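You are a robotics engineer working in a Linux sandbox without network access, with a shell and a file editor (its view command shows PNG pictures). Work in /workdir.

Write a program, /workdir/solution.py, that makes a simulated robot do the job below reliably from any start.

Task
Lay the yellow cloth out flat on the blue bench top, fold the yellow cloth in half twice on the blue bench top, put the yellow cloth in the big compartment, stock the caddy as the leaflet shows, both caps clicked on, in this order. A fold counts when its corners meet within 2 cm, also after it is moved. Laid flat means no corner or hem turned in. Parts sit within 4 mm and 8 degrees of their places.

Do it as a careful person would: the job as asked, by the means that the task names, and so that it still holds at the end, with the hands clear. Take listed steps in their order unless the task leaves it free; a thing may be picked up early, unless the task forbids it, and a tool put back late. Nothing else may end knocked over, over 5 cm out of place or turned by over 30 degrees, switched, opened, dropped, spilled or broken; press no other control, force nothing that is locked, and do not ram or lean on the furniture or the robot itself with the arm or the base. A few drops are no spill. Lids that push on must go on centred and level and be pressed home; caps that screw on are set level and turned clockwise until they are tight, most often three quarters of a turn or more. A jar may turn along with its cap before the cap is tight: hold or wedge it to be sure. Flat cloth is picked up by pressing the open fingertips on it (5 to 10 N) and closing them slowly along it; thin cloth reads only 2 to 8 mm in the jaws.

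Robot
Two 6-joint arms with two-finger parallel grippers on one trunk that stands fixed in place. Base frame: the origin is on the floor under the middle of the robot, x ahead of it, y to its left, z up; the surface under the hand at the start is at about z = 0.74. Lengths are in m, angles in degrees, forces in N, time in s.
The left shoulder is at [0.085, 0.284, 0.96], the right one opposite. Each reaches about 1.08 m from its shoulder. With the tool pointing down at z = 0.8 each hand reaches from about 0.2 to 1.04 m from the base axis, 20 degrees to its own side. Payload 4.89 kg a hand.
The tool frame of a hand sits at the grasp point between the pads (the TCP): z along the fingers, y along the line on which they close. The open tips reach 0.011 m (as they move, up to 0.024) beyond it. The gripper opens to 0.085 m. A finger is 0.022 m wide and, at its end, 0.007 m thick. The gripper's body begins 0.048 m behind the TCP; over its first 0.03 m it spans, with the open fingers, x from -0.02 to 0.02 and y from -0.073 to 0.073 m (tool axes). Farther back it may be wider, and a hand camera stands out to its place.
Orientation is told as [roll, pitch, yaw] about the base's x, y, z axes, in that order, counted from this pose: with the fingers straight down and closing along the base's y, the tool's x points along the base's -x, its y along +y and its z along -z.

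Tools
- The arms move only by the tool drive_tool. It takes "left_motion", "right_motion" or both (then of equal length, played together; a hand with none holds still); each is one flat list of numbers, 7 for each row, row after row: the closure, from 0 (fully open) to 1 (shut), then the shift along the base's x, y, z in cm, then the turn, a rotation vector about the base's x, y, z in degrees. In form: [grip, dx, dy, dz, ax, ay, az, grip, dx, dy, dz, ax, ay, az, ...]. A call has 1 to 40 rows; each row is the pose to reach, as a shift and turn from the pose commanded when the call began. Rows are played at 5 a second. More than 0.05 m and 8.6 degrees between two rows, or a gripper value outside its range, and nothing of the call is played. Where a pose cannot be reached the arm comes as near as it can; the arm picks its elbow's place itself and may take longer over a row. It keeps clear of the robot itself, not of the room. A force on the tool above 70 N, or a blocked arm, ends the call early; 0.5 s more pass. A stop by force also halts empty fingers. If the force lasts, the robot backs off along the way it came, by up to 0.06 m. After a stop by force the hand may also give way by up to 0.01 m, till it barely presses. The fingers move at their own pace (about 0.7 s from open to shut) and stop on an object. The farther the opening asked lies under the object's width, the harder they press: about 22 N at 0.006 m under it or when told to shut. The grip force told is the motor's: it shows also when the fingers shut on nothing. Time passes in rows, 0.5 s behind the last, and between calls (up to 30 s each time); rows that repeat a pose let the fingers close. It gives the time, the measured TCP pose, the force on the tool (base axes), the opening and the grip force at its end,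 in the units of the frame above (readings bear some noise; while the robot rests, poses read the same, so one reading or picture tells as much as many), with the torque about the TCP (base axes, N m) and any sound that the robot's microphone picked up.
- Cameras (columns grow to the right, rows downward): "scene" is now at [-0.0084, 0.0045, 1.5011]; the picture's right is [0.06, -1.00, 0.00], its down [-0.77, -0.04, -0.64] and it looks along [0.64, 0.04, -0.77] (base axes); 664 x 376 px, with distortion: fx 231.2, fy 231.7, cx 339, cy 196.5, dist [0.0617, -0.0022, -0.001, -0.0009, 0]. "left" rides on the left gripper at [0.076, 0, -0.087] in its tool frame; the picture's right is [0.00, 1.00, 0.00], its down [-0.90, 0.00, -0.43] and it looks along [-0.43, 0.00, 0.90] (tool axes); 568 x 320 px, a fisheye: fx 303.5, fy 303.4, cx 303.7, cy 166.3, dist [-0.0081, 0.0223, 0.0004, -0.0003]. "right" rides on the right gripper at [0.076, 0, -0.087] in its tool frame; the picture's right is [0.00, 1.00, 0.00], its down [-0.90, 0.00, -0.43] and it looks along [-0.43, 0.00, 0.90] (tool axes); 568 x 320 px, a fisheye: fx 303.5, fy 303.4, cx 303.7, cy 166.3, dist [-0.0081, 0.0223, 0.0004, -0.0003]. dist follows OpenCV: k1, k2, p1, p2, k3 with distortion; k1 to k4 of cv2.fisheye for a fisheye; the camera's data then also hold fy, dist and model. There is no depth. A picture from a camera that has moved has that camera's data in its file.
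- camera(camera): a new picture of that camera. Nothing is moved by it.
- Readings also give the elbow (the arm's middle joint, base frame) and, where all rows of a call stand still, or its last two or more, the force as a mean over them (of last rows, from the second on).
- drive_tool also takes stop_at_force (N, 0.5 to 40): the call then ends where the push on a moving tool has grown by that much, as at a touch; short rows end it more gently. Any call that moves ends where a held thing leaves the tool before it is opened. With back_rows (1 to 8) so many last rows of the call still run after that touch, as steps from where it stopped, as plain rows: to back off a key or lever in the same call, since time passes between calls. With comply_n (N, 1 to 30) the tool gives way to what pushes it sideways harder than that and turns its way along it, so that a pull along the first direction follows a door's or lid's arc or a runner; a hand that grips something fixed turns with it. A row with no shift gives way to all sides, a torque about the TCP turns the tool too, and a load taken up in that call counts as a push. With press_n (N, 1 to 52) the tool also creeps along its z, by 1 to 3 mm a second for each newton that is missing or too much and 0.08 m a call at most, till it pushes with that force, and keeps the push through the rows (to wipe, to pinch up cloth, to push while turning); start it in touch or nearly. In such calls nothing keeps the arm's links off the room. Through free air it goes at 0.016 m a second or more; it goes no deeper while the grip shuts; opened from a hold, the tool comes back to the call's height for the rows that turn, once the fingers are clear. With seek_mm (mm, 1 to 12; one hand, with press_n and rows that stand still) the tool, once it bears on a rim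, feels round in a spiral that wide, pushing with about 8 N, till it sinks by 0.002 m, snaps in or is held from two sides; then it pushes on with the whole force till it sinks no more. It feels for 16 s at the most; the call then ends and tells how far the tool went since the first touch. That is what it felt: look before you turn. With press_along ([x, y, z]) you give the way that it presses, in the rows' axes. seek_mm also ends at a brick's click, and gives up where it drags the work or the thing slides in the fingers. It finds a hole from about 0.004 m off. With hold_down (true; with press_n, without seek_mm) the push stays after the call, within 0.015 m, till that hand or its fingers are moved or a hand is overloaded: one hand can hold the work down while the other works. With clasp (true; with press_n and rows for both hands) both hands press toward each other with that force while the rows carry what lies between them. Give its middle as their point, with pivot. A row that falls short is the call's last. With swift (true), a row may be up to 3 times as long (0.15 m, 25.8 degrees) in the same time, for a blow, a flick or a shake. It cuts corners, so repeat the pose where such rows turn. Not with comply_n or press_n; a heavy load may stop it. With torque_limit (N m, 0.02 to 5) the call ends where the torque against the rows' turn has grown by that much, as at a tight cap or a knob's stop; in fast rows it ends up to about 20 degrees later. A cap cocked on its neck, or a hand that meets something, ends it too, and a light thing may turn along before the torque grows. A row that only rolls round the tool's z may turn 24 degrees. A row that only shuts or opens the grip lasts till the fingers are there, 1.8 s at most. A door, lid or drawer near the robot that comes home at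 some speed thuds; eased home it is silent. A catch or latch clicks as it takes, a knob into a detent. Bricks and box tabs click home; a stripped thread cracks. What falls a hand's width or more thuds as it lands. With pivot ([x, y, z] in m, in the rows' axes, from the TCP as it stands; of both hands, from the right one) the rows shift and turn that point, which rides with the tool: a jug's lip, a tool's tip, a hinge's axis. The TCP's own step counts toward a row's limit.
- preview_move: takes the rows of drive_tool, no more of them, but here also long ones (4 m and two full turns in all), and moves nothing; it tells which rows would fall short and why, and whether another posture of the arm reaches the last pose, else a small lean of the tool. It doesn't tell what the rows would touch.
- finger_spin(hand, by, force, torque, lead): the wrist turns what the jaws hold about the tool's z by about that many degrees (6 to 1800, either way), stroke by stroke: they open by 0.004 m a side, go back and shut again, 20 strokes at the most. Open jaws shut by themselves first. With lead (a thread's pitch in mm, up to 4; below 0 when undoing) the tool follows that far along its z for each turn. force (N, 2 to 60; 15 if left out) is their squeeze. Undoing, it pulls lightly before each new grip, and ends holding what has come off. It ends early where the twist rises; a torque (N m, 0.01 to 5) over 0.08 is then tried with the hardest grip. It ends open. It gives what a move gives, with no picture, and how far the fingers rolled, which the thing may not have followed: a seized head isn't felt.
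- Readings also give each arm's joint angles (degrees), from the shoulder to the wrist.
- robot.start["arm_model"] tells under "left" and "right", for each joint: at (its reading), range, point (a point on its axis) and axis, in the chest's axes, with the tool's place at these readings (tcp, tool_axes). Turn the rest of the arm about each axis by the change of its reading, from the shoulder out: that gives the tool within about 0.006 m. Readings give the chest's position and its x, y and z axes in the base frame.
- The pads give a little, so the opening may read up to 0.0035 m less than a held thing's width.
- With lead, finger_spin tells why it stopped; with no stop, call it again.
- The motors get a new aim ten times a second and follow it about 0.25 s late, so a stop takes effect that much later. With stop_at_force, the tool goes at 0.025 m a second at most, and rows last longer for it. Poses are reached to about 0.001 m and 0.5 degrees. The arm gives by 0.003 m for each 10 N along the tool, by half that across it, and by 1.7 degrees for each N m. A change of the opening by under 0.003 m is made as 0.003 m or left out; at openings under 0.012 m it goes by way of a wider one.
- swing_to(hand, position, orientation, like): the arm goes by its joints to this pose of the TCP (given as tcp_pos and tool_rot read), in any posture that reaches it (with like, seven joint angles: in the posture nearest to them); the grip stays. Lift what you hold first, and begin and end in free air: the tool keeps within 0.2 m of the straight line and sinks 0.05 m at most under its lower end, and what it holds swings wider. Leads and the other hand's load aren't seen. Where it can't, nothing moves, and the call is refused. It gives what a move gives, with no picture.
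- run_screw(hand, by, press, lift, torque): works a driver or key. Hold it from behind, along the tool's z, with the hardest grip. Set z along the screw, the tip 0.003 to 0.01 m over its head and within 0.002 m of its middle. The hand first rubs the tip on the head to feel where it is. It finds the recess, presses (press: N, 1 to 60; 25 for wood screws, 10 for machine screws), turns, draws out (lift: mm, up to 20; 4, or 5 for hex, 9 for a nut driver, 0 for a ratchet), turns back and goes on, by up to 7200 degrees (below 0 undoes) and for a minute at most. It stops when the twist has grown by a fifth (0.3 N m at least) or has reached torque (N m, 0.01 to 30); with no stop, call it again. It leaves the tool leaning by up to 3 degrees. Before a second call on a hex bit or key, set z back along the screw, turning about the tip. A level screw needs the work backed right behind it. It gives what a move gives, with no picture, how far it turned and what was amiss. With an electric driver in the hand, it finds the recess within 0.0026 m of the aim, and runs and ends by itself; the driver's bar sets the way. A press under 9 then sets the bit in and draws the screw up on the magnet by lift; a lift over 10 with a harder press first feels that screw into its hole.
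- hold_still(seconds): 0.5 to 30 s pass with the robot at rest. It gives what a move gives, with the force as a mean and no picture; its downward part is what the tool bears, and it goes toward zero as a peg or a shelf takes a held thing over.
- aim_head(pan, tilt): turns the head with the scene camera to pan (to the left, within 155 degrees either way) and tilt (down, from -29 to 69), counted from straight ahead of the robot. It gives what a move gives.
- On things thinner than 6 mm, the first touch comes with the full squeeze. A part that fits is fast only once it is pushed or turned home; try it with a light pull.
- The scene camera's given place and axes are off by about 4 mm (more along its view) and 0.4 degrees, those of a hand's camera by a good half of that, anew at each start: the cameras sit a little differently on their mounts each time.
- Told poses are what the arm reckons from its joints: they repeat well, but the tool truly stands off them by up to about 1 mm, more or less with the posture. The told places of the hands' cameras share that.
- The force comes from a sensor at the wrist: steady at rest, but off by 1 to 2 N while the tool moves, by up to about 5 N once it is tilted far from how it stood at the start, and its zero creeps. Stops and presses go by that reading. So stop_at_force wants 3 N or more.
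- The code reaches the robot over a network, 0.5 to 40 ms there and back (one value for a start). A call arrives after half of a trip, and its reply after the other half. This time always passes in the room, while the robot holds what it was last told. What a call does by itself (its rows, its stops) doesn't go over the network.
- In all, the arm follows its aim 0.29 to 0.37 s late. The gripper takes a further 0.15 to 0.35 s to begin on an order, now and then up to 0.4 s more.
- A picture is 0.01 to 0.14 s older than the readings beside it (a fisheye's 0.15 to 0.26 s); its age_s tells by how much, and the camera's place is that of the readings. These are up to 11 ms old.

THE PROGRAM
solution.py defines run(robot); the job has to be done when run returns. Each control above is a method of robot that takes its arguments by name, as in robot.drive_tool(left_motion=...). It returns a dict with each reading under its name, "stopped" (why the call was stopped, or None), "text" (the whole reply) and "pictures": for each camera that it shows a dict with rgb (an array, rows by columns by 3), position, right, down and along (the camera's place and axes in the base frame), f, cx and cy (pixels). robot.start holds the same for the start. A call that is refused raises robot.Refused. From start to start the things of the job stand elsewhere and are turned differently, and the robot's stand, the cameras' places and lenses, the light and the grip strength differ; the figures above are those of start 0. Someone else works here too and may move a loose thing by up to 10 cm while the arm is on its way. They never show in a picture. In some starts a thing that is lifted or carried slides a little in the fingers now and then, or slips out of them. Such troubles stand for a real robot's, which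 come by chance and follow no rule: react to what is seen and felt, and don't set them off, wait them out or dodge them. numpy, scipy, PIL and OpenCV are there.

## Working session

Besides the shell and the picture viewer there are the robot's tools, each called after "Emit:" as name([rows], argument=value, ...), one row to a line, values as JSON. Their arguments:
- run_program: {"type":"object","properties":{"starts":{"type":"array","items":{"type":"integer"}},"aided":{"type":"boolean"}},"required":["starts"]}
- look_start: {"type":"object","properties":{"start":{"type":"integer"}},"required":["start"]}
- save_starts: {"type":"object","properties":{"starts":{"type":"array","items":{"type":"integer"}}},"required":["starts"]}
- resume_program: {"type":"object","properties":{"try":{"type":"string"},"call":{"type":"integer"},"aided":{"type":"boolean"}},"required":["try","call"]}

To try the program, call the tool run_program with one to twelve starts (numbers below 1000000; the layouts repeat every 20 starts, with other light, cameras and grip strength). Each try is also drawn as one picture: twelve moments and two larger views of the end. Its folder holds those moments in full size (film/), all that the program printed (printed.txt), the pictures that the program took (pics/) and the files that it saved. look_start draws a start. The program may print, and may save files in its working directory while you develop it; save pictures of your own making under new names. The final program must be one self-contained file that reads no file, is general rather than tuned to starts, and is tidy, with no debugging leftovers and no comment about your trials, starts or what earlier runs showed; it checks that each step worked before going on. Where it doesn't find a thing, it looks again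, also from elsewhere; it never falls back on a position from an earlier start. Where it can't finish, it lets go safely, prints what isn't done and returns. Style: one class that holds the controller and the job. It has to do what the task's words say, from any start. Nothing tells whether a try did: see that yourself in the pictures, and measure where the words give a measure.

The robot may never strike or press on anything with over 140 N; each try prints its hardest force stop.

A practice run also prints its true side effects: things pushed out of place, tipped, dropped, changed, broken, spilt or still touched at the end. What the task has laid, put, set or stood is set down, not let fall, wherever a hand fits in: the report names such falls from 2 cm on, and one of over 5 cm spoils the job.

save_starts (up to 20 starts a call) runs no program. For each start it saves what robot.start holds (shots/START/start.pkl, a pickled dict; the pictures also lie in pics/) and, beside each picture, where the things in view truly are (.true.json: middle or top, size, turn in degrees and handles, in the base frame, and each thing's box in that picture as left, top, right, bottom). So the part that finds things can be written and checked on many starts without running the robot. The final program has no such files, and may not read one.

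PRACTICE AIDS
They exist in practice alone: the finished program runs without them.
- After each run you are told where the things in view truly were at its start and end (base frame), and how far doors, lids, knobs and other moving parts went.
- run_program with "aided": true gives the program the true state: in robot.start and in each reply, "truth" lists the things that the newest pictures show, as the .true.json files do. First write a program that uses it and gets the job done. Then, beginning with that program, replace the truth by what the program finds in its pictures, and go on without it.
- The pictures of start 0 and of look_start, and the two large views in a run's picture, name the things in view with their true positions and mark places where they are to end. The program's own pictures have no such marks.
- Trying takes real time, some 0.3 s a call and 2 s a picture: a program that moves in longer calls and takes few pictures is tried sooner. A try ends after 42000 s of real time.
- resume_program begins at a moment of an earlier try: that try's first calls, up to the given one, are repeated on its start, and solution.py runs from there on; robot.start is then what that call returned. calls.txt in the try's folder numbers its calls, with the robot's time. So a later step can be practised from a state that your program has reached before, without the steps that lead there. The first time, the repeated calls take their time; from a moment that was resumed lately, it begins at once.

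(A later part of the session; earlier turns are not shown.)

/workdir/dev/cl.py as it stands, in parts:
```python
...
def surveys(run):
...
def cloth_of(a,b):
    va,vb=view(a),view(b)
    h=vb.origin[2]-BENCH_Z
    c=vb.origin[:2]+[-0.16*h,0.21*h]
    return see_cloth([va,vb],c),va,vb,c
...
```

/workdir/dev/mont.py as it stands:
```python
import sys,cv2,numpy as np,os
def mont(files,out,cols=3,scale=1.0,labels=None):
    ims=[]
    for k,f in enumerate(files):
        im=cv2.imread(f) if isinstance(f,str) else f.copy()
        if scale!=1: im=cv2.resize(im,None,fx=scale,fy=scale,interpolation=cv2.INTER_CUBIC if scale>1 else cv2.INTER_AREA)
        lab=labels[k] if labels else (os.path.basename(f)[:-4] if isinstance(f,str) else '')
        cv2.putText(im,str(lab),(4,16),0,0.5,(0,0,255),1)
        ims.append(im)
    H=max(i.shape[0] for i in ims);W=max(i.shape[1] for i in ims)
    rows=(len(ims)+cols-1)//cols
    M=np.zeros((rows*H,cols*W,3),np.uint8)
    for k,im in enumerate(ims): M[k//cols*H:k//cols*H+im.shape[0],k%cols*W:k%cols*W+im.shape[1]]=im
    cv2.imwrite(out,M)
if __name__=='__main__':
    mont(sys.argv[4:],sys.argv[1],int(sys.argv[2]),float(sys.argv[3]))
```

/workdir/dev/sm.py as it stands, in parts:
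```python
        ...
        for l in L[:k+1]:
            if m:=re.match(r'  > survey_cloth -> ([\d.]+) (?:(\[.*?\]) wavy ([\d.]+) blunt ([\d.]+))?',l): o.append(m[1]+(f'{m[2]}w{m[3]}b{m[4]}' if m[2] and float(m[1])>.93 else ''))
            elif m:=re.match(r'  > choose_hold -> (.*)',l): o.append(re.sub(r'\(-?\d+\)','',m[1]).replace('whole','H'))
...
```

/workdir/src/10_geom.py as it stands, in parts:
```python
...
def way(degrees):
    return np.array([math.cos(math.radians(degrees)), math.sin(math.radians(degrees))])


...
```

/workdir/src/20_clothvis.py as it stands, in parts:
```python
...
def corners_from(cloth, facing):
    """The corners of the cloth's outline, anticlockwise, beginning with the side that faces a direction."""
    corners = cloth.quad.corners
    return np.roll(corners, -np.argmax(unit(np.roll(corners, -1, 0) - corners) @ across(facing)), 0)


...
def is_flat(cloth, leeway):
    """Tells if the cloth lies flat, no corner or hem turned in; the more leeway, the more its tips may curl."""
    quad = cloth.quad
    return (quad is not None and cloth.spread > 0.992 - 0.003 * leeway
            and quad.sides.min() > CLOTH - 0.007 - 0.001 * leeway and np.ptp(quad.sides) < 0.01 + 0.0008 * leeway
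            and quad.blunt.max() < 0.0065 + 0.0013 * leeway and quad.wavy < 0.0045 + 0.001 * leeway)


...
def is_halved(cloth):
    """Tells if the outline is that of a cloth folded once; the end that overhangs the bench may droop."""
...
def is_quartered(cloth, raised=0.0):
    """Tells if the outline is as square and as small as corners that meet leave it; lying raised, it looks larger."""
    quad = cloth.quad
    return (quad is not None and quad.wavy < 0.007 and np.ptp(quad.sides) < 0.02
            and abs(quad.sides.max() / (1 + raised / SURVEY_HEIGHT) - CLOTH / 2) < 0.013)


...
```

View /workdir/tmp/cl.png

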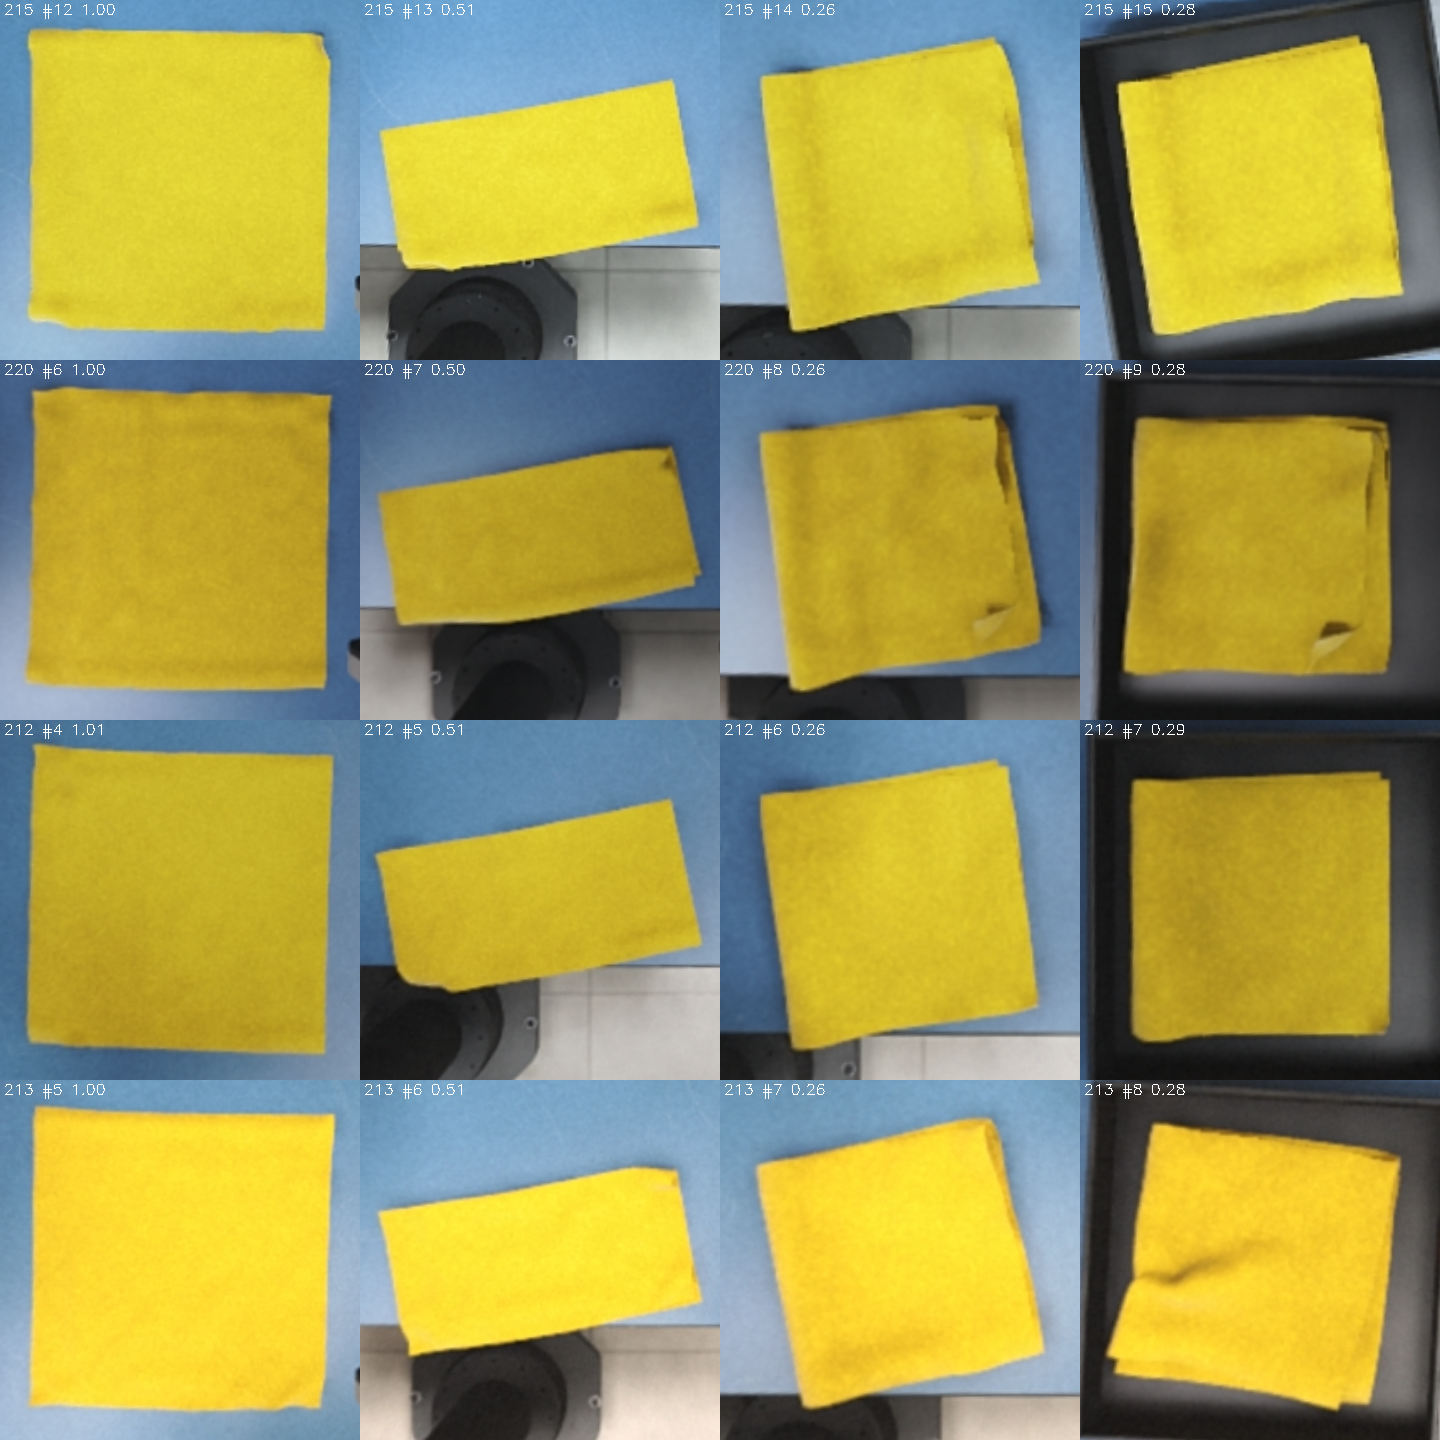

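```bash
cd /workdir/dev && cat > e43.py <<'EOF'
from cl import *
import pickle
D={}
for run in sorted(os.path.basename(d) for d in glob.glob('/workdir/runs/070_*')+glob.glob('/workdir/runs/082_*')):
    S=surveys(run); print(run)
    D[run]=[]
    for k,(a,b) in enumerate(S):
        cl=cloth_of(a,b)[0]
        if cl is None: print('  none'); continue
        q=cl.quad
        if q is not None and cl.spread>.9:
            K=corners_from(cl,way(90)); order=[np.argmin(np.linalg.norm(q.corners-x,axis=1)) for x in K]
            need=next((l for l in range(12) if is_flat(cl,l)),99)
            print('   #%d %.3f'%(k,cl.spread),'FL NL NR FR',np.round(q.blunt[order]*1e3,1),'sides L N R F',np.round(q.sides[order]*1e3),'wavy %.1f'%(q.wavy*1e3),'needs',need)
        elif q is not None and is_halved(cl): print('   #%d halved'%k)
        elif q is not None and is_quartered(cl): print('   #%d quartered'%k)
EOF
python e43.py 2>&1 | cut -c1-130
```

```text
070_start200
070_start201
070_start202
070_start203
070_start204
070_start205
070_start206
070_start207
070_start208
070_start209
070_start210
070_start211
082_start212
   #2 0.916 FL NL NR FR [1.4 5.5 6.1 1.5] sides L N R F [249. 299. 297. 284.] wavy 9.4 needs 99
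   #3 1.001 FL NL NR FR [3.5 4.8 1.6 1. ] sides L N R F [290. 300. 295. 291.] wavy 1.3 needs 1
   #4 1.010 FL NL NR FR [1.1 4.4 2.1 1.3] sides L N R F [292. 296. 298. 296.] wavy 1.5 needs 0
   #5 halved
   #6 quartered
082_start213
   #4 0.969 FL NL NR FR [ 5.3 11.2 15.   3.3] sides L N R F [306. 295. 271. 293.] wavy 12.6 needs 99
   #5 1.001 FL NL NR FR [1.4 3.2 6.1 1.3] sides L N R F [295. 292. 293. 297.] wavy 3.7 needs 0
   #6 halved
   #7 quartered
082_start214
   #2 1.009 FL NL NR FR [3.5 3.3 1.4 3.4] sides L N R F [298. 298. 293. 292.] wavy 2.3 needs 0
   #3 halved
   #4 quartered
082_start215
   #5 0.902 FL NL NR FR [16.5  9.6  4.5  4. ] sides L N R F [257. 280. 288. 299.] wavy 8.3 needs 99
   #6 0.960 FL NL NR FR [11.3  0.8  1.8  0.9] sides L N R F [289. 294. 277. 294.] wavy 5.3 needs 99
   #7 0.980 FL NL NR FR [ 4.9  2.3 12.4  2.6] sides L N R F [292. 295. 283. 298.] wavy 7.0 needs 7
   #8 0.980 FL NL NR FR [ 4.3  4.7 20.5  1.5] sides L N R F [296. 295. 285. 291.] wavy 4.1 needs 11
   #9 0.928 FL NL NR FR [ 1.2 18.4  4.  16.3] sides L N R F [256. 291. 297. 295.] wavy 7.4 needs 99
   #10 0.912 FL NL NR FR [19.1  3.2 13.   2.9] sides L N R F [280. 290. 287. 271.] wavy 8.6 needs 99
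   #11 0.971 FL NL NR FR [ 0.9 18.7  3.2 14.6] sides L N R F [298. 294. 283. 289.] wavy 11.1 needs 10
   #12 1.003 FL NL NR FR [1.4 8.1 4.4 9.2] sides L N R F [296. 292. 297. 296.] wavy 4.5 needs 3
   #13 halved
   #14 quartered
082_start216
   #1 0.906 FL NL NR FR [2.2 7.3 8.9 4.2] sides L N R F [263. 291. 299. 268.] wavy 20.9 needs 99
   #2 0.995 FL NL NR FR [ 5.3 10.2  3.7  0.3] sides L N R F [291. 298. 295. 292.] wavy 8.2 needs 4
   #3 0.998 FL NL NR FR [1.  3.8 4.  3.7] sides L N R F [286. 297. 298. 294.] wavy 5.7 needs 3
   #4 1.019 FL NL NR FR [1.6 4.2 4.1 1. ] sides L N R F [299. 293. 298. 298.] wavy 1.5 needs 0
   #5 halved
   #6 quartered
082_start217
   #10 0.993 FL NL NR FR [1.5 3.3 0.6 5.4] sides L N R F [290. 293. 294. 295.] wavy 3.1 needs 0
   #11 halved
   #12 quartered
   #13 quartered
082_start218
   #3 0.920 FL NL NR FR [1.5 3.6 3.8 9.3] sides L N R F [290. 258. 290. 294.] wavy 4.3 needs 99
   #4 0.971 FL NL NR FR [4.2 1.3 1.7 0.4] sides L N R F [290. 291. 288. 287.] wavy 5.2 needs 8
   #5 halved
   #6 quartered
082_start219
   #2 0.989 FL NL NR FR [0.7 2.5 3.  0.5] sides L N R F [293. 299. 291. 286.] wavy 2.4 needs 4
   #3 1.003 FL NL NR FR [1.7 2.8 3.5 1.3] sides L N R F [294. 294. 295. 294.] wavy 1.9 needs 0
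   #4 halved
   #5 quartered
   #6 quartered
082_start220
   #5 0.946 FL NL NR FR [17.1  1.3  3.3  0.8] sides L N R F [276. 298. 285. 286.] wavy 6.7 needs 99
   #6 1.003 FL NL NR FR [2.  4.7 3.9 1.2] sides L N R F [297. 294. 294. 292.] wavy 2.1 needs 0
   #7 halved
   #8 quartered
082_start221
   #4 0.974 FL NL NR FR [1.9 2.  5.5 1.8] sides L N R F [288. 294. 292. 286.] wavy 2.4 needs 6
   #5 0.970 FL NL NR FR [1.6 4.8 2.6 4.3] sides L N R F [283. 290. 295. 290.] wavy 4.3 needs 8
   #6 0.979 FL NL NR FR [3.2 0.4 2.  0.9] sides L N R F [289. 291. 290. 293.] wavy 3.3 needs 5
   #7 halved
   #8 quartered
   #9 quartered
082_start222
   #2 0.922 FL NL NR FR [9.  1.5 1.6 4.3] sides L N R F [278. 273. 285. 294.] wavy 6.6 needs 99
   #3 1.000 FL NL NR FR [1.1 2.7 2.9 3.3] sides L N R F [293. 289. 297. 297.] wavy 2.6 needs 0
   #4 halved
   #5 quartered
   #6 quartered
082_start223
   #3 0.929 FL NL NR FR [12.6  0.5  5.1  3.3] sides L N R F [279. 294. 274. 285.] wavy 8.0 needs 99
   #4 0.979 FL NL NR FR [2.8 4.1 4.3 0.3] sides L N R F [292. 290. 290. 291.] wavy 3.1 needs 5
   #5 halved
   #6 quartered
   #7 quartered
```

```bash
cd /workdir && for r in runs/062_* runs/064_* runs/065_*; do echo "== $r"; grep -h "survey_cloth ->\|> fold_once\|> fold_again\|> stow" $r/log.txt | grep -v "\-> 0\.[0-8][0-9] |" | awk '{ if ($0 ~ /survey_cloth -> (0\.9[5-9]|1\.0)/ || $0 !~ /survey/ || $0 ~ /-> 0\.2[4-9] \[1/) print }' | sed 's/  > survey_cloth -> //; s/wavy/w/; s/blunt/b/' | cut -c1-110 | tr '\n' ';' | sed 's/  > //g; s/ -> None//g' | cut -c1-900; echo; done | head -80
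```

```text
== runs/062_start120
0.99 [295 294 295 290] w 1.8 b 5.4 | [292 412 290 292 414 293] z[9 1 1 2] open 0.98;fold_once;0.99 [289 294 294 294] w 1.5 b 4.9 | [292 412 290 292 414 293] z[9 1 1 2] open 0.98;fold_once;0.99 [290 294 294 295] w 2.0 b 4.9 | [292 412 290 292 414 293] z[9 1 1 2] open 0.98;fold_once;1.00 [290 295 295 294] w 1.9 b 5.6 | [292 412 290 292 414 293] z[9 1 1 2] open 0.98;fold_once;0.99 [290 295 294 295] w 1.5 b 5.0 | [292 412 290 292 414 293] z[9 1 1 2] open 0.98;0.99 [290 294 294 294] w 1.6 b 5.0 | [292 412 290 292 414 293] z[9 1 1 2] open 0.98;fold_once;0.99 [294 294 294 290] w 1.5 b 4.8 | [292 412 290 292 414 293] z[9 1 1 2] open 0.98;fold_once;0.99 [289 294 294 294] w 1.5 b 5.0 | [292 412 290 292 414 293] z[9 1 1 2] open 0.98;fold_once;0.99 [295 295 294 290] w 1.8 b 4.9 | [292 412 290 292 414 293] z[9 1 1 2] open 0.98;fold_once;0.99 [294 294 295 290] w 2.3 b 4.8 | [292 412 290 292 414 293] z

== runs/062_start122
1.01 [292 296 297 297] w 1.3 b 6.9 | [297 419 295 290 413 294] z[1 2 1 1] open 1.00;1.01 [294 295 293 297] w 3.8 b 5.3 | [295 418 294 291 412 293] z[1 1 1 1] open 0.99;fold_once;fold_again;0.26 [150 149 147 149] w 1.3 b 2.3 | [3 8 13 7 10 8] z[1 3 8 10] open 0.26;stow;0.28 [161 153 155 149] w 2.0 b 4.2 | [2 7 13 5 13 13] z[9 11 15 17] open 0.26;

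== runs/062_start123
0.98 [293 285 288 298] w 1.7 b 5.3 | [293 415 293 293 409 288] z[10 9 3 1] open 0.97;0.99 [297 289 291 292] w 1.4 b 6.5 | [285 416 290 291 403 292] z[13 14 2 1] open 0.97;fold_once;fold_again;0.26 [155 149 146 150] w 2.3 b 9.7 | [9 11 7 4 6 9] z[11 8 4 11] open 0.26;stow;0.26 [155 150 145 151] w 2.8 b 11.0 | [9 12 11 5 7 11] z[11 9 4 11] open 0.26;stow;0.26 [154 149 146 151] w 3.0 b 11.0 | [9 11 11 5 8 11] z[11 9 4 12] open 0.26;stow;0.25 [156 150 141 151] w 4.9 b 11.2 | [9 11 11 5 8 11] z[11 9 4 11] open 0.25;stow;

== runs/062_start124
1.01 [294 294 295 298] w 2.2 b 3.8 | [298 419 296 296 416 291] z[1 1 4 3] open 0.99;fold_once;fold_again;0.27 [152 150 151 152] w 1.3 b 4.9 | [11 12 8 12 8 14] z[1 9 11 1] open 0.26;stow;0.28 [157 158 153 158] w 1.0 b 4.5 | [8 7 6 5 8 9] z[10 16 17 9] open 0.26;

== runs/062_start132
0.24 [124 155 133 247] w 21.6 b 27.5 | [113 190 96 107 50 157] z[1 1 9 1] open 0.23;1.01 [290 298 298 295] w 3.3 b 6.2 | [290 415 294 289 412 296] z[1 1 1 1] open 0.99;fold_once;fold_again;0.26 [152 149 148 150] w 0.9 b 3.3 | [14 13 5 5 11 11] z[3 10 13 3] open 0.26;stow;0.28 [158 155 158 151] w 1.4 b 4.3 | [11 12 4 2 9 11] z[12 19 21 11] open 0.26;

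== runs/062_start133
0.97 [283 289 296 290] w 4.6 b 4.9 | [278 403 288 290 402 283] z[15 12 7 1] open 0.97;1.00 [292 290 297 300] w 6.5 b 14.6 | [277 415 290 282 391 292] z[8 1 4 1] open 0.97;0.99 [296 288 293 297] w 7.0 b 8.1 | [290 415 290 279 402 295] z[9 2 5 1] open 0.98;0.99 [293 286 296 299] w 5.8 b 7.2 | [280 417 291 284 394 293] z[8 1 7 1] open 0.98;1.00 [295 288 295 298] w 6.1 b 5.0 | [291 416 291 284 405 296] z[9 4 2 1] open 0.99;fold_once;fold_again;0.26 [156 145 149 153] w 2.0 b 3.7 | [14 15 4 11 11 13] z[16 3 4 14] open 0.26;stow;0.28 [154 156 150 161] w 1.4 b 3.1 | [16 13 4 9 14 11] z[24 9 13 23] open 0.26;

== runs/062_start134
1.00 [296 290 294 299] w 7.2 b 24.9 | [294 415 250 295 360 264] z[1 1 6 3] open 0.97;0.96 [285 289 284 298] w 9.5 b 27.5 | [288 414 254 295 356 258] z[1 1 8 2] open 0.95;0.99 [295 286 294 298] w 5.0 b 7.2 | [295 407 288 289 410 283] z[2 1 1 1] open 0.97;1.00 [289 296 292 299] w 2.5 b 5.1 | [295 415 291 292 412 292] z[8 1 5 1] open 1.00;fold_once;fold_again;0.26 [151 148 147 150] w 0.9 b 3.2 | [11 4 5 13 11 5] z[5 12 1 3] open 0.26;stow;0.28 [159 154 156 149] w 1.2 b 3.6 | [6 5 5 8 5 5] z[13 16 9 11] open 0.25;

== runs/062_start135
0.97 [290 289 293 297] w 16.4 b 33.1 | [290 412 242 286 335 249] z[1 1 1 1] open 0.96;1.01 [294 296 295 296] w 2.9 b 3.9 | [296 416 293 293 412 289] z[2 1 7 8] open 0.98;fold_once;fold_again;0.26 [152 148 147 153] w 1.3 b 3.0 | [4 4 14 7 12 14] z[1 2 2 13] open 0.26;stow;0.28 [161 154 156 150] w 1.3 b 4.0 | [2 4 17 4 15 17] z[9 11 11 22] open 0.26;

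== runs/062_start136
0.96 [296 291 293 273] w 5.4 b 4.8 | [282 419 296 291 400 289] z[1 1 1 1] open 0.95;0.96 [297 290 293 272] w 6.8 b 5.0 | [277 416 295 290 399 292] z[1 1 1 1] open 0.97;0.96 [297 289 291 274] w 6.0 b 5.7 | [275 412 294 289 399 290] z[1 1 1 1] open 0.95;0.96 [297 284 293 274] w 7.3 b 3.9 | [275 412 294 290 403 292] z[1 1 1 1] open 0.95;0.95 [277 296 286 289] w 6.0 b 6.3 | [264 393 278 287 399 292] z[1 13 1 1] open 0.95;1.00 [291 295 293 296] w 1.4 b 4.9 | [287 414 290 294 410 294] z[1 13 1 1] open 1.00;fold_once;fold_again;0.26 [149 147 149 150] w 1.4 b 2.1 | [4 5 18 1 17 17] z[8 11 12 21] open 0.27;stow;0.28 [160 152 157 150] w 3.1 b 4.0 | [3 5 19 2 20 20] z[16 18 20 24] open 0.26;

== runs/062_start137
0.24 [154 132 111 281] w 26.1 b 24.6 | [106 235 110 149 50 192] z[1 1 1 1] open 0.24;1.00 [299 292 293 294] w 1.9 b 3.6 | [299 422 296 294 413 292] z[1 1 3 1] open 1.00;fold_once;fold_again;0.27 [153 151 147 153] w 2.0 b 3.4 | [7 10 9 7 7 12] z[2 5 11 1] open 0.26;stow;0.28 [167 150 149 162] w 3.4 b 6.2 | [8 12 9 5 12 15] z[11 13 17 9] open 0.26;0.29 [168 151 150 164] w 3.7 b 5.9 | [8 12 9 5 12 15] z[11 13 17 9] open 0.26;0.26 [149 197 130 139] w 6.5 b 10.6 | [92 131 31 40 112 151] z[1 10 5 3] open 0.27;0.96 [295 272 287 295] w 9.0 b 6.5 | [270 413 289 274 379 289] z[6 11 1 10] open 0.94;0.99 [293 293 293 293] w 3.9 b 15.0 | [278 412 289 275 387 289] z[7 11 1 8] open 0.98;

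== runs/062_start139
0.26 [162 131 123 262] w 25.6 b 24.0 | [103 230 122 137 81 200] z[1 1 2 2] open 0.26;0.99 [299 294 288 289] w 1.0 b 3.1 | [298 420 295 296 415 292] z[1 1 1 1] open 1.00;1.00 [297 297 294 290] w 2.3 b 3.6 | [297 418 296 296 418 294] z[8 1 1 1] open 1.00;fold_once;fold_again;0.26 [151 146 151 151] w 1.2 b 3.2 | [4 9 9 8 6 4] z[1 4 9 10] open 0.27;stow;0.26 [152 148 150 150] w 1.6 b 3.0 | [3 9 9 7 6 4] z[1 4 9 10] open 0.26;stow;0.26 [152 148 150 151] w 1.3 b 3.2 | [3 9 9 7 6 4] z[1 4 9 10] open 0.27;stow;0.26 [152 148 150 151] w 1.5 b 3.0 | [3 9 9 7 6 4] z[1 4 9 10] open 0.27;stow;0.26 [152 148 150 151] w 1.4 b 3.1 | [3 9 9 7 6 4] z[1 4 9 10] open 0.27;0.26 [153 148 150 151] w 1.4 b 2.9 | [3 9 9 7 6 4] z[1 4 9 10] open 0.27;0.99 [290 295 290 295] w 2.5 b 5.8 | [288 412 290 291 409 292] z[4 1 9 9] open 0.96;0.98 [292 293 289 292] w 2.1 b 6.0 | [288 415 291 291 406 291] z[11 1 10 9] open 0.9

== runs/062_start141
0.98 [288 286 296 295] w 3.5 b 5.6 | [287 408 288 288 403 284] z[11 2 1 5] open 0.97;1.00 [296 295 294 292] w 4.2 b 6.7 | [286 412 288 293 408 292] z[12 1 2 4] open 1.00;fold_once;fold_again;0.26 [152 148 147 152] w 1.5 b 4.7 | [12 9 8 14 13 2] z[9 12 1 2] open 0.27;stow;0.26 [151 147 147 153] w 1.0 b 4.9 | [12 9 8 14 13 2] z[9 12 1 2] open 0.27;stow;0.26 [151 147 147 155] w 1.0 b 4.8 | [12 8 8 14 13 1] z[9 12 1 2] open 0.27;stow;0.24 [154 147 119 157] w 3.6 b 9.6 | [11 8 8 14 13 2] z[9 12 1 2] open 0.24;0.24 [154 147 120 157] w 3.2 b 9.7 | [11 8 8 14 13 2] z[9 12 1 2] open 0.24;

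== runs/064_start160
0.98 [296 290 282 297] w 5.4 b 6.2 | [285 419 293 289 397 288] z[1 1 2 1] open 0.97;1.00 [294 296 293 295] w 2.7 b 16.2 | [292 418 267 295 383 281] z[1 1 2 1] open 0.99;0.98 [293 286 296 289] w 12.0 b 8.4 | [297 419 286 292 409 296] z[1 1 1 1] open 0.97;1.00 [293 294 292 298] w 1.4 b 2.9 | [295 420 294 294 413 295] z[4 1 1 1] open 1.00;fold_once;fold_again;0.27 [156 150 151 150] w 1.7 b 6.8 | [7 13 14 10 8 4] z[10 9 1 3] open 0.26;stow;0.28 [154 157 152 158] w 1.6 b 3.7 | [60 11 10 58 56 3] z[19 26 9 11] open 0.27;

== runs/064_start161
0.97 [281 287 296 299] w 4.6 b 7.8 | [283 404 282 292 408 291] z[4 1 1 1] open 0.96;0.97 [277 287 299 300] w 5.9 b 8.1 | [281 402 281 293 408 291] z[4 1 1 1] open 0.97;0.96 [274 290 288 298] w 8.0 b 3.9 | [290 411 288 279 403 294] z[3 1 1 1] open 0.95;0.96 [271 291 291 298] w 4.9 b 3.6 | [263 412 290 293 393 294] z[2 1 1 1] open 0.95;0.96 [265 290 300 299] w 6.4 b 7.7 | [276 405 285 290 403 292] z[3 2 3 1] open 0.96;0.96 [272 286 299 300] w 5.6 b 6.9 | [276 402 281 294 407 293] z[5 3 3 1] open 0.96;0.95 [297 267 292 292] w 5.3 b 4.9 | [274 408 291 283 398 292] z[3 1 5 1] open 0.94;0.96 [275 293 289 295] w 3.3 b 5.3 | [256 393 292 288 389 268] z[2 1 1 1] open 0.94;0.96 [262 292 303 300] w 6.8 b 11.2 | [257 403 287 293 393 289] z[4 1 2 1] open 0.95;1.00 [295 292 294 297] w 2.9 b 5.4 | [284 411 294 293 409 289] z[5 2 8 2] open 0.98;fold_once;fold_again;0.26 [150 149 152 152] w 1.5 b 3.6 | [

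== runs/064_start163
0.96 [297 285 277 296] w 3.0 b 5.6 | [292 421 287 291 398 288] z[1 9 3 1] open 0.96;0.99 [292 293 293 292] w 6.3 b 11.3 | [281 418 294 288 397 291] z[1 8 3 3] open 0.98;0.99 [294 292 289 296] w 7.9 b 9.5 | [286 416 282 287 394 292] z[1 18 3 1] open 0.97;1.00 [292 290 296 298] w 6.6 b 8.7 | [293 418 290 283 402 294] z[1 9 3 5] open 1.00;0.99 [294 294 290 295] w 7.4 b 9.7 | [287 416 281 289 398 293] z[1 14 3 1] open 0.99;0.99 [293 287 296 300] w 6.9 b 7.7 | [274 414 289 276 386 294] z[1 9 3 3] open 0.99;0.99 [296 294 295 290] w 7.3 b 12.5 | [275 414 280 278 380 292] z[1 9 4 1] open 1.00;0.99 [296 296 294 289] w 2.9 b 15.3 | [272 416 294 279 388 293] z[2 9 5 1] open 1.00;0.98 [294 295 292 289] w 9.9 b 15.1 | [274 409 269 279 379 293] z[2 9 5 1] open 0.97;0.97 [289 290 293 291] w 7.0 b 20.5 | [274 415 274 281 346 251] z[5 10 4 1] open 0.97;

== runs/064_start165
0.24 [124 160 117 267] w 22.1 b 24.5 | [113 235 88 141 48 188] z[1 1 1 3] open 0.24;0.97 [292 293 288 287] w 3.5 b 2.7 | [286 420 294 295 403 289] z[4 1 5 8] open 0.95;0.96 [290 292 275 292] w 4.2 b 6.6 | [291 399 293 276 396 266] z[6 1 1 8] open 0.94;1.00 [297 296 293 292] w 3.6 b 4.6 | [294 416 293 290 409 290] z[4 2 4 2] open 0.99;fold_once;fold_again;0.26 [151 147 149 150] w 1.1 b 2.3 | [5 11 18 6 13 7] z[1 4 10 14] open 0.26;stow;0.28 [152 157 149 160] w 1.2 b 3.7 | [5 7 18 4 17 14] z[10 14 17 20] open 0.26;

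== runs/064_start166
0.98 [288 293 284 297] w 9.0 b 1.7 | [295 417 293 290 412 295] z[6 1 3 1] open 0.97;1.00 [294 293 295 296] w 2.7 b 4.7 | [295 414 288 291 414 296] z[4 1 2 1] open 0.99;fold_once;fold_again;0.26 [150 147 148 151] w 1.0 b 2.5 | [5 10 12 10 11 5] z[1 2 11 11] open 0.26;stow;0.28 [154 155 151 160] w 2.1 b 4.5 | [4 8 13 5 13 14] z[9 11 16 15] open 0.26;

== runs/064_start167
0.98 [293 292 288 290] w 2.2 b 5.0 | [285 418 289 294 397 286] z[4 1 1 9] open 0.97;1.00 [295 297 289 293] w 7.3 b 4.6 | [291 419 293 297 410 291] z[1 1 1 8] open 0.99;1.01 [292 298 293 297] w 1.6 b 3.1 | [294 419 296 294 413 293] z[1 1 1 6] open 1.00;fold_once;fold_again;0.26 [151 147 153 153] w 1.9 b 3.2 | [11 9 5 4 6 6] z[11 1 2 7] open 0.26;stow;0.28 [159 159 147 160] w 2.4 b 5.0 | [9 7 4 6 9 5] z[16 9 10 14] open 0.26;stow;0.28 [160 160 148 161] w 2.2 b 5.2 | [9 7 4 6 9 5] z[16 9 10 14] open 0.26;0.28 [159 159 148 161] w 2.2 b 5.7 | [9 7 4 6 9 5] z[16 9 10 14] open 0.26;0.28 [159 159 148 161] w 2.1 b 5.1 | [8 6 3 6 8 4] z[15 9 10 13] open 0.26;0.28 [158 160 149 161] w 2.2 b 5.6 | [8 6 3 6 9 6] z[15 9 10 14] open 0.26;0.28 [158 159 149 162] w 2.2 b 5.3 | [8 6 2 6 9 5] z[15 9 10 14] open 0.26;

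== runs/064_start168
0.26 [198 96 142 259] w 24.6 b 28.1 | [120 199 129 118 62 179] z[1 1 7 1] open 0.25;0.99 [294 294 282 299] w 8.4 b 3.0 | [293 421 295 295 411 292] z[8 1 1 10] open 0.98;1.01 [293 297 298 296] w 3.5 b 5.1 | [296 419 294 297 414 291] z[6 1 1 9] open 0.98;fold_once;fold_again;0.27 [154 147 151 153] w 2.7 b 3.4 | [10 13 7 4 14 17] z[1 8 7 3] open 0.25;stow;0.28 [150 158 154 161] w 2.3 b 3.7 | [9 11 3 4 8 11] z[9 16 16 11] open 0.27;

== runs/064_start169
0.26 [149 142 127 275] w 23.2 b 22.8 | [106 237 104 150 55 201] z[1 1 2 1] open 0.26;0.98 [294 287 292 294] w 4.2 b 5.2 | [288 408 292 291 410 286] z[10 1 7 3] open 0.97;1.00 [290 297 297 294] w 2.4 b 4.6 | [296 416 294 293 412 287] z[7 1 8 4] open 1.00;fold_once;fold_again;0.27 [160 150 155 155] w 13.2 b 24.0 | [20 18 7 3 21 20] z[13 1 4 8] open 0.27;0.27 [160 151 154 156] w 12.8 b 23.4 | [20 18 7 3 21 20] z[13 1 4 8] open 0.27;

== runs/064_start170
0.26 [143 150 120 288] w 24.4 b 26.3 | [116 254 117 155 51 197] z[1 1 1 1] open 0.26;0.97 [297 285 290 282] w 7.3 b 4.0 | [295 414 298 296 410 276] z[1 1 5 1] open 0.97;1.00 [288 296 294 297] w 1.7 b 4.6 | [292 413 293 295 415 291] z[5 1 11 1] open 0.98;fold_once;fold_again;0.26 [151 149 149 152] w 2.1 b 3.1 | [13 16 4 4 13 16] z[3 15 18 2] open 0.26;stow;0.28 [161 157 157 149] w 2.6 b 6.6 | [10 14 5 8 13 15] z[11 21 23 9] open 0.26;

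== runs/064_start171
0.28 [172 127 130 292] w 25.8 b 22.9 | [106 247 116 158 66 213] z[1 1 1 1] open 0.28;0.99 [291 298 294 292] w 4.9 b 16.4 | [272 414 294 268 380 292] z[1 1 4 4] open 0.98;0.96 [290 295 295 274] w 6.4 b 8.9 | [287 399 293 265 402 288] z[1 1 1 15] open 0.95;1.00 [297 297 296 287] w 4.7 b 12.4 | [282 417 292 268 383 290] z[6 1 6 15] open 0.98;0.98 [295 299 298 276] w 5.1 b 9.2 | [289 399 293 264 405 292] z[6 1 1 11] open 0.98;1.01 [297 295 294 298] w 2.9 b 15.7 | [281 411 286 268 387 294] z[13 1 7 9] open 1.00;1.00 [293 295 294 294] w 3.0 b 9.9 | [287 411 289 289 403 286] z[11 1 9 12] open 0.99;fold_once;fold_again;0.26 [152 148 151 150] w 1.9 b 4.9 | [26 11 10 23 29 20] z[11 11 21 4] open 0.26;stow;0.27 [154 153 151 160] w 2.6 b 10.0 | [24 13 12 25 23 18] z[19 17 30 12] open 0.25;stow;0.27 [155 152 151 160] w 2.4 b 9.8 | [24 13 12 25 23 18] z[19 17 30 12] open 0.25;stow;0.27 [154 153 151 16

== runs/064_start178
0.99 [296 295 290 290] w 2.9 b 5.6 | [294 414 293 293 415 292] z[1 1 1 1] open 1.00;fold_once;fold_again;0.26 [155 153 143 147] w 4.8 b 10.9 | [13 25 31 13 20 9] z[5 1 3 5] open 0.26;stow;0.29 [165 151 151 166] w 3.0 b 9.3 | [11 22 33 11 25 18] z[11 9 12 13] open 0.27;

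== runs/064_start179
0.26 [172 120 122 267] w 26.5 b 23.2 | [103 230 122 137 81 200] z[1 1 2 2] open 0.26;1.00 [293 291 298 296] w 3.6 b 5.1 | [297 417 294 292 415 293] z[3 1 7 1] open 0.99;fold_once;fold_again;0.26 [152 148 151 151] w 3.0 b 4.3 | [4 10 6 6 9 13] z[5 9 14 2] open 0.26;stow;0.28 [155 159 151 161] w 1.4 b 4.9 | [2 7 7 6 9 12] z[14 16 21 10] open 0.26;

== runs/065_start181
0.98 [289 288 294 295] w 1.6 b 6.8 | [290 417 292 291 408 294] z[7 1 1 1] open 0.98;0.99 [291 291 294 294] w 3.9 b 7.1 | [290 411 285 292 410 294] z[13 1 1 1] open 0.98;0.99 [298 289 292 293] w 1.9 b 7.0 | [289 412 287 291 408 292] z[13 1 3 1] open 0.98;fold_once;fold_again;0.26 [151 148 148 151] w 0.9 b 8.2 | [8 15 12 21 15 9] z[1 2 12 11] open 0.26;stow;0.28 [156 155 148 163] w 4.9 b 13.0 | [4 19 14 21 14 20] z[9 10 20 18] open 0.26;

== runs/065_start182
0.98 [303 300 280 290] w 20.5 b 31.5 | [296 415 221 292 319 250] z[5 1 5 1] open 0.96;0.97 [298 271 295 291] w 8.6 b 3.2 | [289 418 294 284 405 297] z[6 1 1 1] open 0.96;1.01 [294 297 298 296] w 1.8 b 5.1 | [295 417 292 296 415 293] z[5 3 1 6] open 1.00;fold_once;fold_again;0.26 [150 152 149 149] w 1.2 b 1.6 | [5 8 14 3 9 9] z[1 6 8 13] open 0.26;stow;0.28 [159 156 149 159] w 1.2 b 3.5 | [2 6 13 4 13 14] z[9 11 13 19] open 0.27;

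== runs/065_start183
0.95 [289 276 291 291] w 5.3 b 4.5 | [293 414 264 297 390 284] z[1 2 1 1] open 0.96;1.00 [295 294 292 293] w 2.6 b 3.9 | [297 418 291 297 413 290] z[2 1 3 1] open 1.00;fold_once;fold_again;0.26 [149 145 151 151] w 1.0 b 3.7 | [10 14 9 6 13 18] z[4 14 17 4] open 0.26;stow;0.28 [159 147 152 162] w 2.2 b 7.0 | [8 12 9 8 14 13] z[13 21 22 11] open 0.26;
```

```bash
cd /workdir && ls runs | cut -c1-3 | uniq -c | tr '\n' ' '; ls runs/065_start181 | head -8; ls runs/065_start181 | wc -l; ls runs/064_start171 | wc -l; ls runs/062_start122 | wc -l;  ls runs/070_start202/pics | wc -l; grep -n "camera\|>" runs/065_start181/log.txt | cut -c1-150 | sed -n 60,110p; cat dev/off.py; df -h /workdir | tail -1
```

```text
      1 002       1 003       4 004       1 005       9 006       1 007       1 008       1 009       1 010       1 011       1 012       1 013       1 014       1 015       2 016       1 017      12 018       4 019      10 020      12 021       1 022       1 023       1 024       1 025       1 026       1 027      12 028       1 029       1 030       1 031       1 032       1 033       1 034       1 035       1 036       1 037       1 038       1 039      12 040       1 041       1 042       1 043       1 044       1 045       1 046       1 047      12 048       1 049       1 050      12 051       1 052       1 053       1 054       1 055       1 056       1 057       1 058       1 059       1 060       1 061      12 062       1 063      12 064      12 065       1 066       1 067       1 068       1 069      12 070       1 071       1 072       1 073       1 074       1 075       1 076       1 077       1 078       1 079       1 080       1 081      12 082       1 083       1 084       1 085       1 086       1 087 calls.txt
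film.png
log.txt
p002.pkl
p003.pkl
p005.pkl
p007.pkl
p009.pkl
81
57
78
0
141:  > can_follow -> True
142:  > choose_hold -> c2+32(-89) c1+31(-89) whole near
148:  > pinch -> True 2.0 2.0
152:  > pull_taut -> 0.240
155:  > lay_down -> True 2.0 2.0
162:#128 camera right view_cloth<survey_cloth
164:#130 camera right view_cloth<survey_cloth
165:  > survey_cloth -> 0.98 [289 288 294 295] wavy 1.6 blunt 6.8 | [290 417 292 291 408 294] z[7 1 1 1] open 0.98
166:  > can_follow -> True
167:  > choose_hold -> c3+36(-91) c0+36(-91) whole far
173:  > pinch -> True 2.5 2.8
177:  > pull_taut -> 0.226
178:  > can_follow -> True
181:  > lay_down -> True 2.5 2.8
188:#149 camera right view_cloth<survey_cloth
190:#151 camera right view_cloth<survey_cloth
191:  > survey_cloth -> 0.99 [291 291 294 294] wavy 3.9 blunt 7.1 | [290 411 285 292 410 294] z[13 1 1 1] open 0.98
192:  > can_follow -> True
193:  > choose_hold -> c2+33(-92) c1+30(-92) whole near
199:  > pinch -> True 2.5 2.0
203:  > pull_taut -> 0.235
206:  > lay_down -> True 2.5 2.0
213:#169 camera right view_cloth<survey_cloth
215:#171 camera right view_cloth<survey_cloth
216:  > survey_cloth -> 0.99 [298 289 292 293] wavy 1.9 blunt 7.0 | [289 412 287 291 408 292] z[13 1 3 1] open 0.98
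221:#175 camera left pinch<fold_once
223:#176 camera right pinch<fold_once
227:  > pinch -> True 2.5 2.5
229:  > can_follow -> False
230:  > can_follow -> False
231:  > can_follow -> True
234:  > lay_down -> True 2.5 2.5
238:  > fold_once -> None
240:#188 camera right view_cloth<survey_cloth
242:#190 camera right view_cloth<survey_cloth
243:  > survey_cloth -> 0.50 [301 144 297 146] wavy 2.6 blunt 7.5 | [10 299 296 290 287 3] z[1 5 -5 -5] open 0.50
257:  > pinch -> True 2.5 2.5
260:#202 camera left fold_again<work_on
261:#203 camera right fold_again<work_on
270:  > fold_again -> None
272:#208 camera right view_cloth<survey_cloth
274:#210 camera right view_cloth<survey_cloth
275:  > survey_cloth -> 0.26 [151 148 148 151] wavy 0.9 blunt 8.2 | [8 15 12 21 15 9] z[1 2 12 11] open 0.26
278:  > can_follow -> False
279:  > can_follow -> False
280:  > can_follow -> False
281:  > can_follow -> False
282:  > can_follow -> False
283:  > can_follow -> False
284:  > can_follow -> False
285:  > can_follow -> True
import sys,glob,pickle,os,importlib.util,numpy as np,cv2
sys.path.insert(0,'/workdir/dev')
from mont import mont
src=''.join(open(f).read() for f in sorted(glob.glob('/workdir/src/*.py')))
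exec(compile(src,'src','exec'))
def load(run,n):
    d=pickle.load(open(f'/workdir/runs/{run}/p{n:03d}.pkl','rb')); v=make_view(d['pic']); v.truth=d['truth']; v.reading=d['reading']; v.tag=d['tag']; v.cam=d['cam']; return v
def nums(run): return [int(os.path.basename(f)[1:-4]) for f in sorted(glob.glob(f'/workdir/runs/{run}/p[0-9]*.pkl'))]
def bgr(a): return np.ascontiguousarray(np.clip(a,0,255).astype(np.uint8)[...,::-1])
def f3(v,n=3): return '['+' '.join(f'{x:.{n}f}' for x in np.ravel(v))+']'
TN={'tube cap':'swab tube cap'}
def true_pose(v,name):
    t=v.truth.get(TN.get(name,name))
    if t is None or t['tilt']>5: return None
    return xyz(t['centre'],t['foot_top_z'][0]),UP
RUNS18=sorted(os.path.basename(d) for d in glob.glob('/workdir/runs/018_*'))
SPOTS=np.array([(0.1,0.03),(0.1,0.0),(0.1,0.06),(0.1,-0.025),(0.06,-0.035),(0.14,-0.035),(0.06,0.028),(0.14,0.028)])
_W={}
def prep(run,n):
    if run not in _W:
        V=[load(run,k) for k in ((2,4,6,8) if run<'019' else [n for n in nums(run)[:14] if 'calibrate' in load(run,n).tag and load(run,n).cam=='left'])]
        f,trim,_=fit_caddy(V,spot_caddy(V[1],(0.62,0.15),0.3),list(HOLES),0.008,True)
        _W[run]=(f,trim,np.median([[np.median(read_picture(v.rgb[...,k],project(trimmed(v,trim),np.insert(placed(f,SPOTS),2,INSERT_TOP,1)))) for k in range(3)] for v in V],0))
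    f,trim,white=_W[run]; v=trimmed(load(run,n),trim); r=v.reading
    v.pos,v.rot,v.gap=np.array(r['left_tcp_pos']),Rotation.from_euler('xyz',r['left_tool_rot'],degrees=True),r['left_finger_gap']
    v.valid=np.float32(~finger_shadow(v,v.pos,v.rot,v.gap))
    return study(v,white)
/dev/vda        252G  6.2G   75G   8% /ls: cannot access 'runs/070_start202/pics': No such file or directory
```

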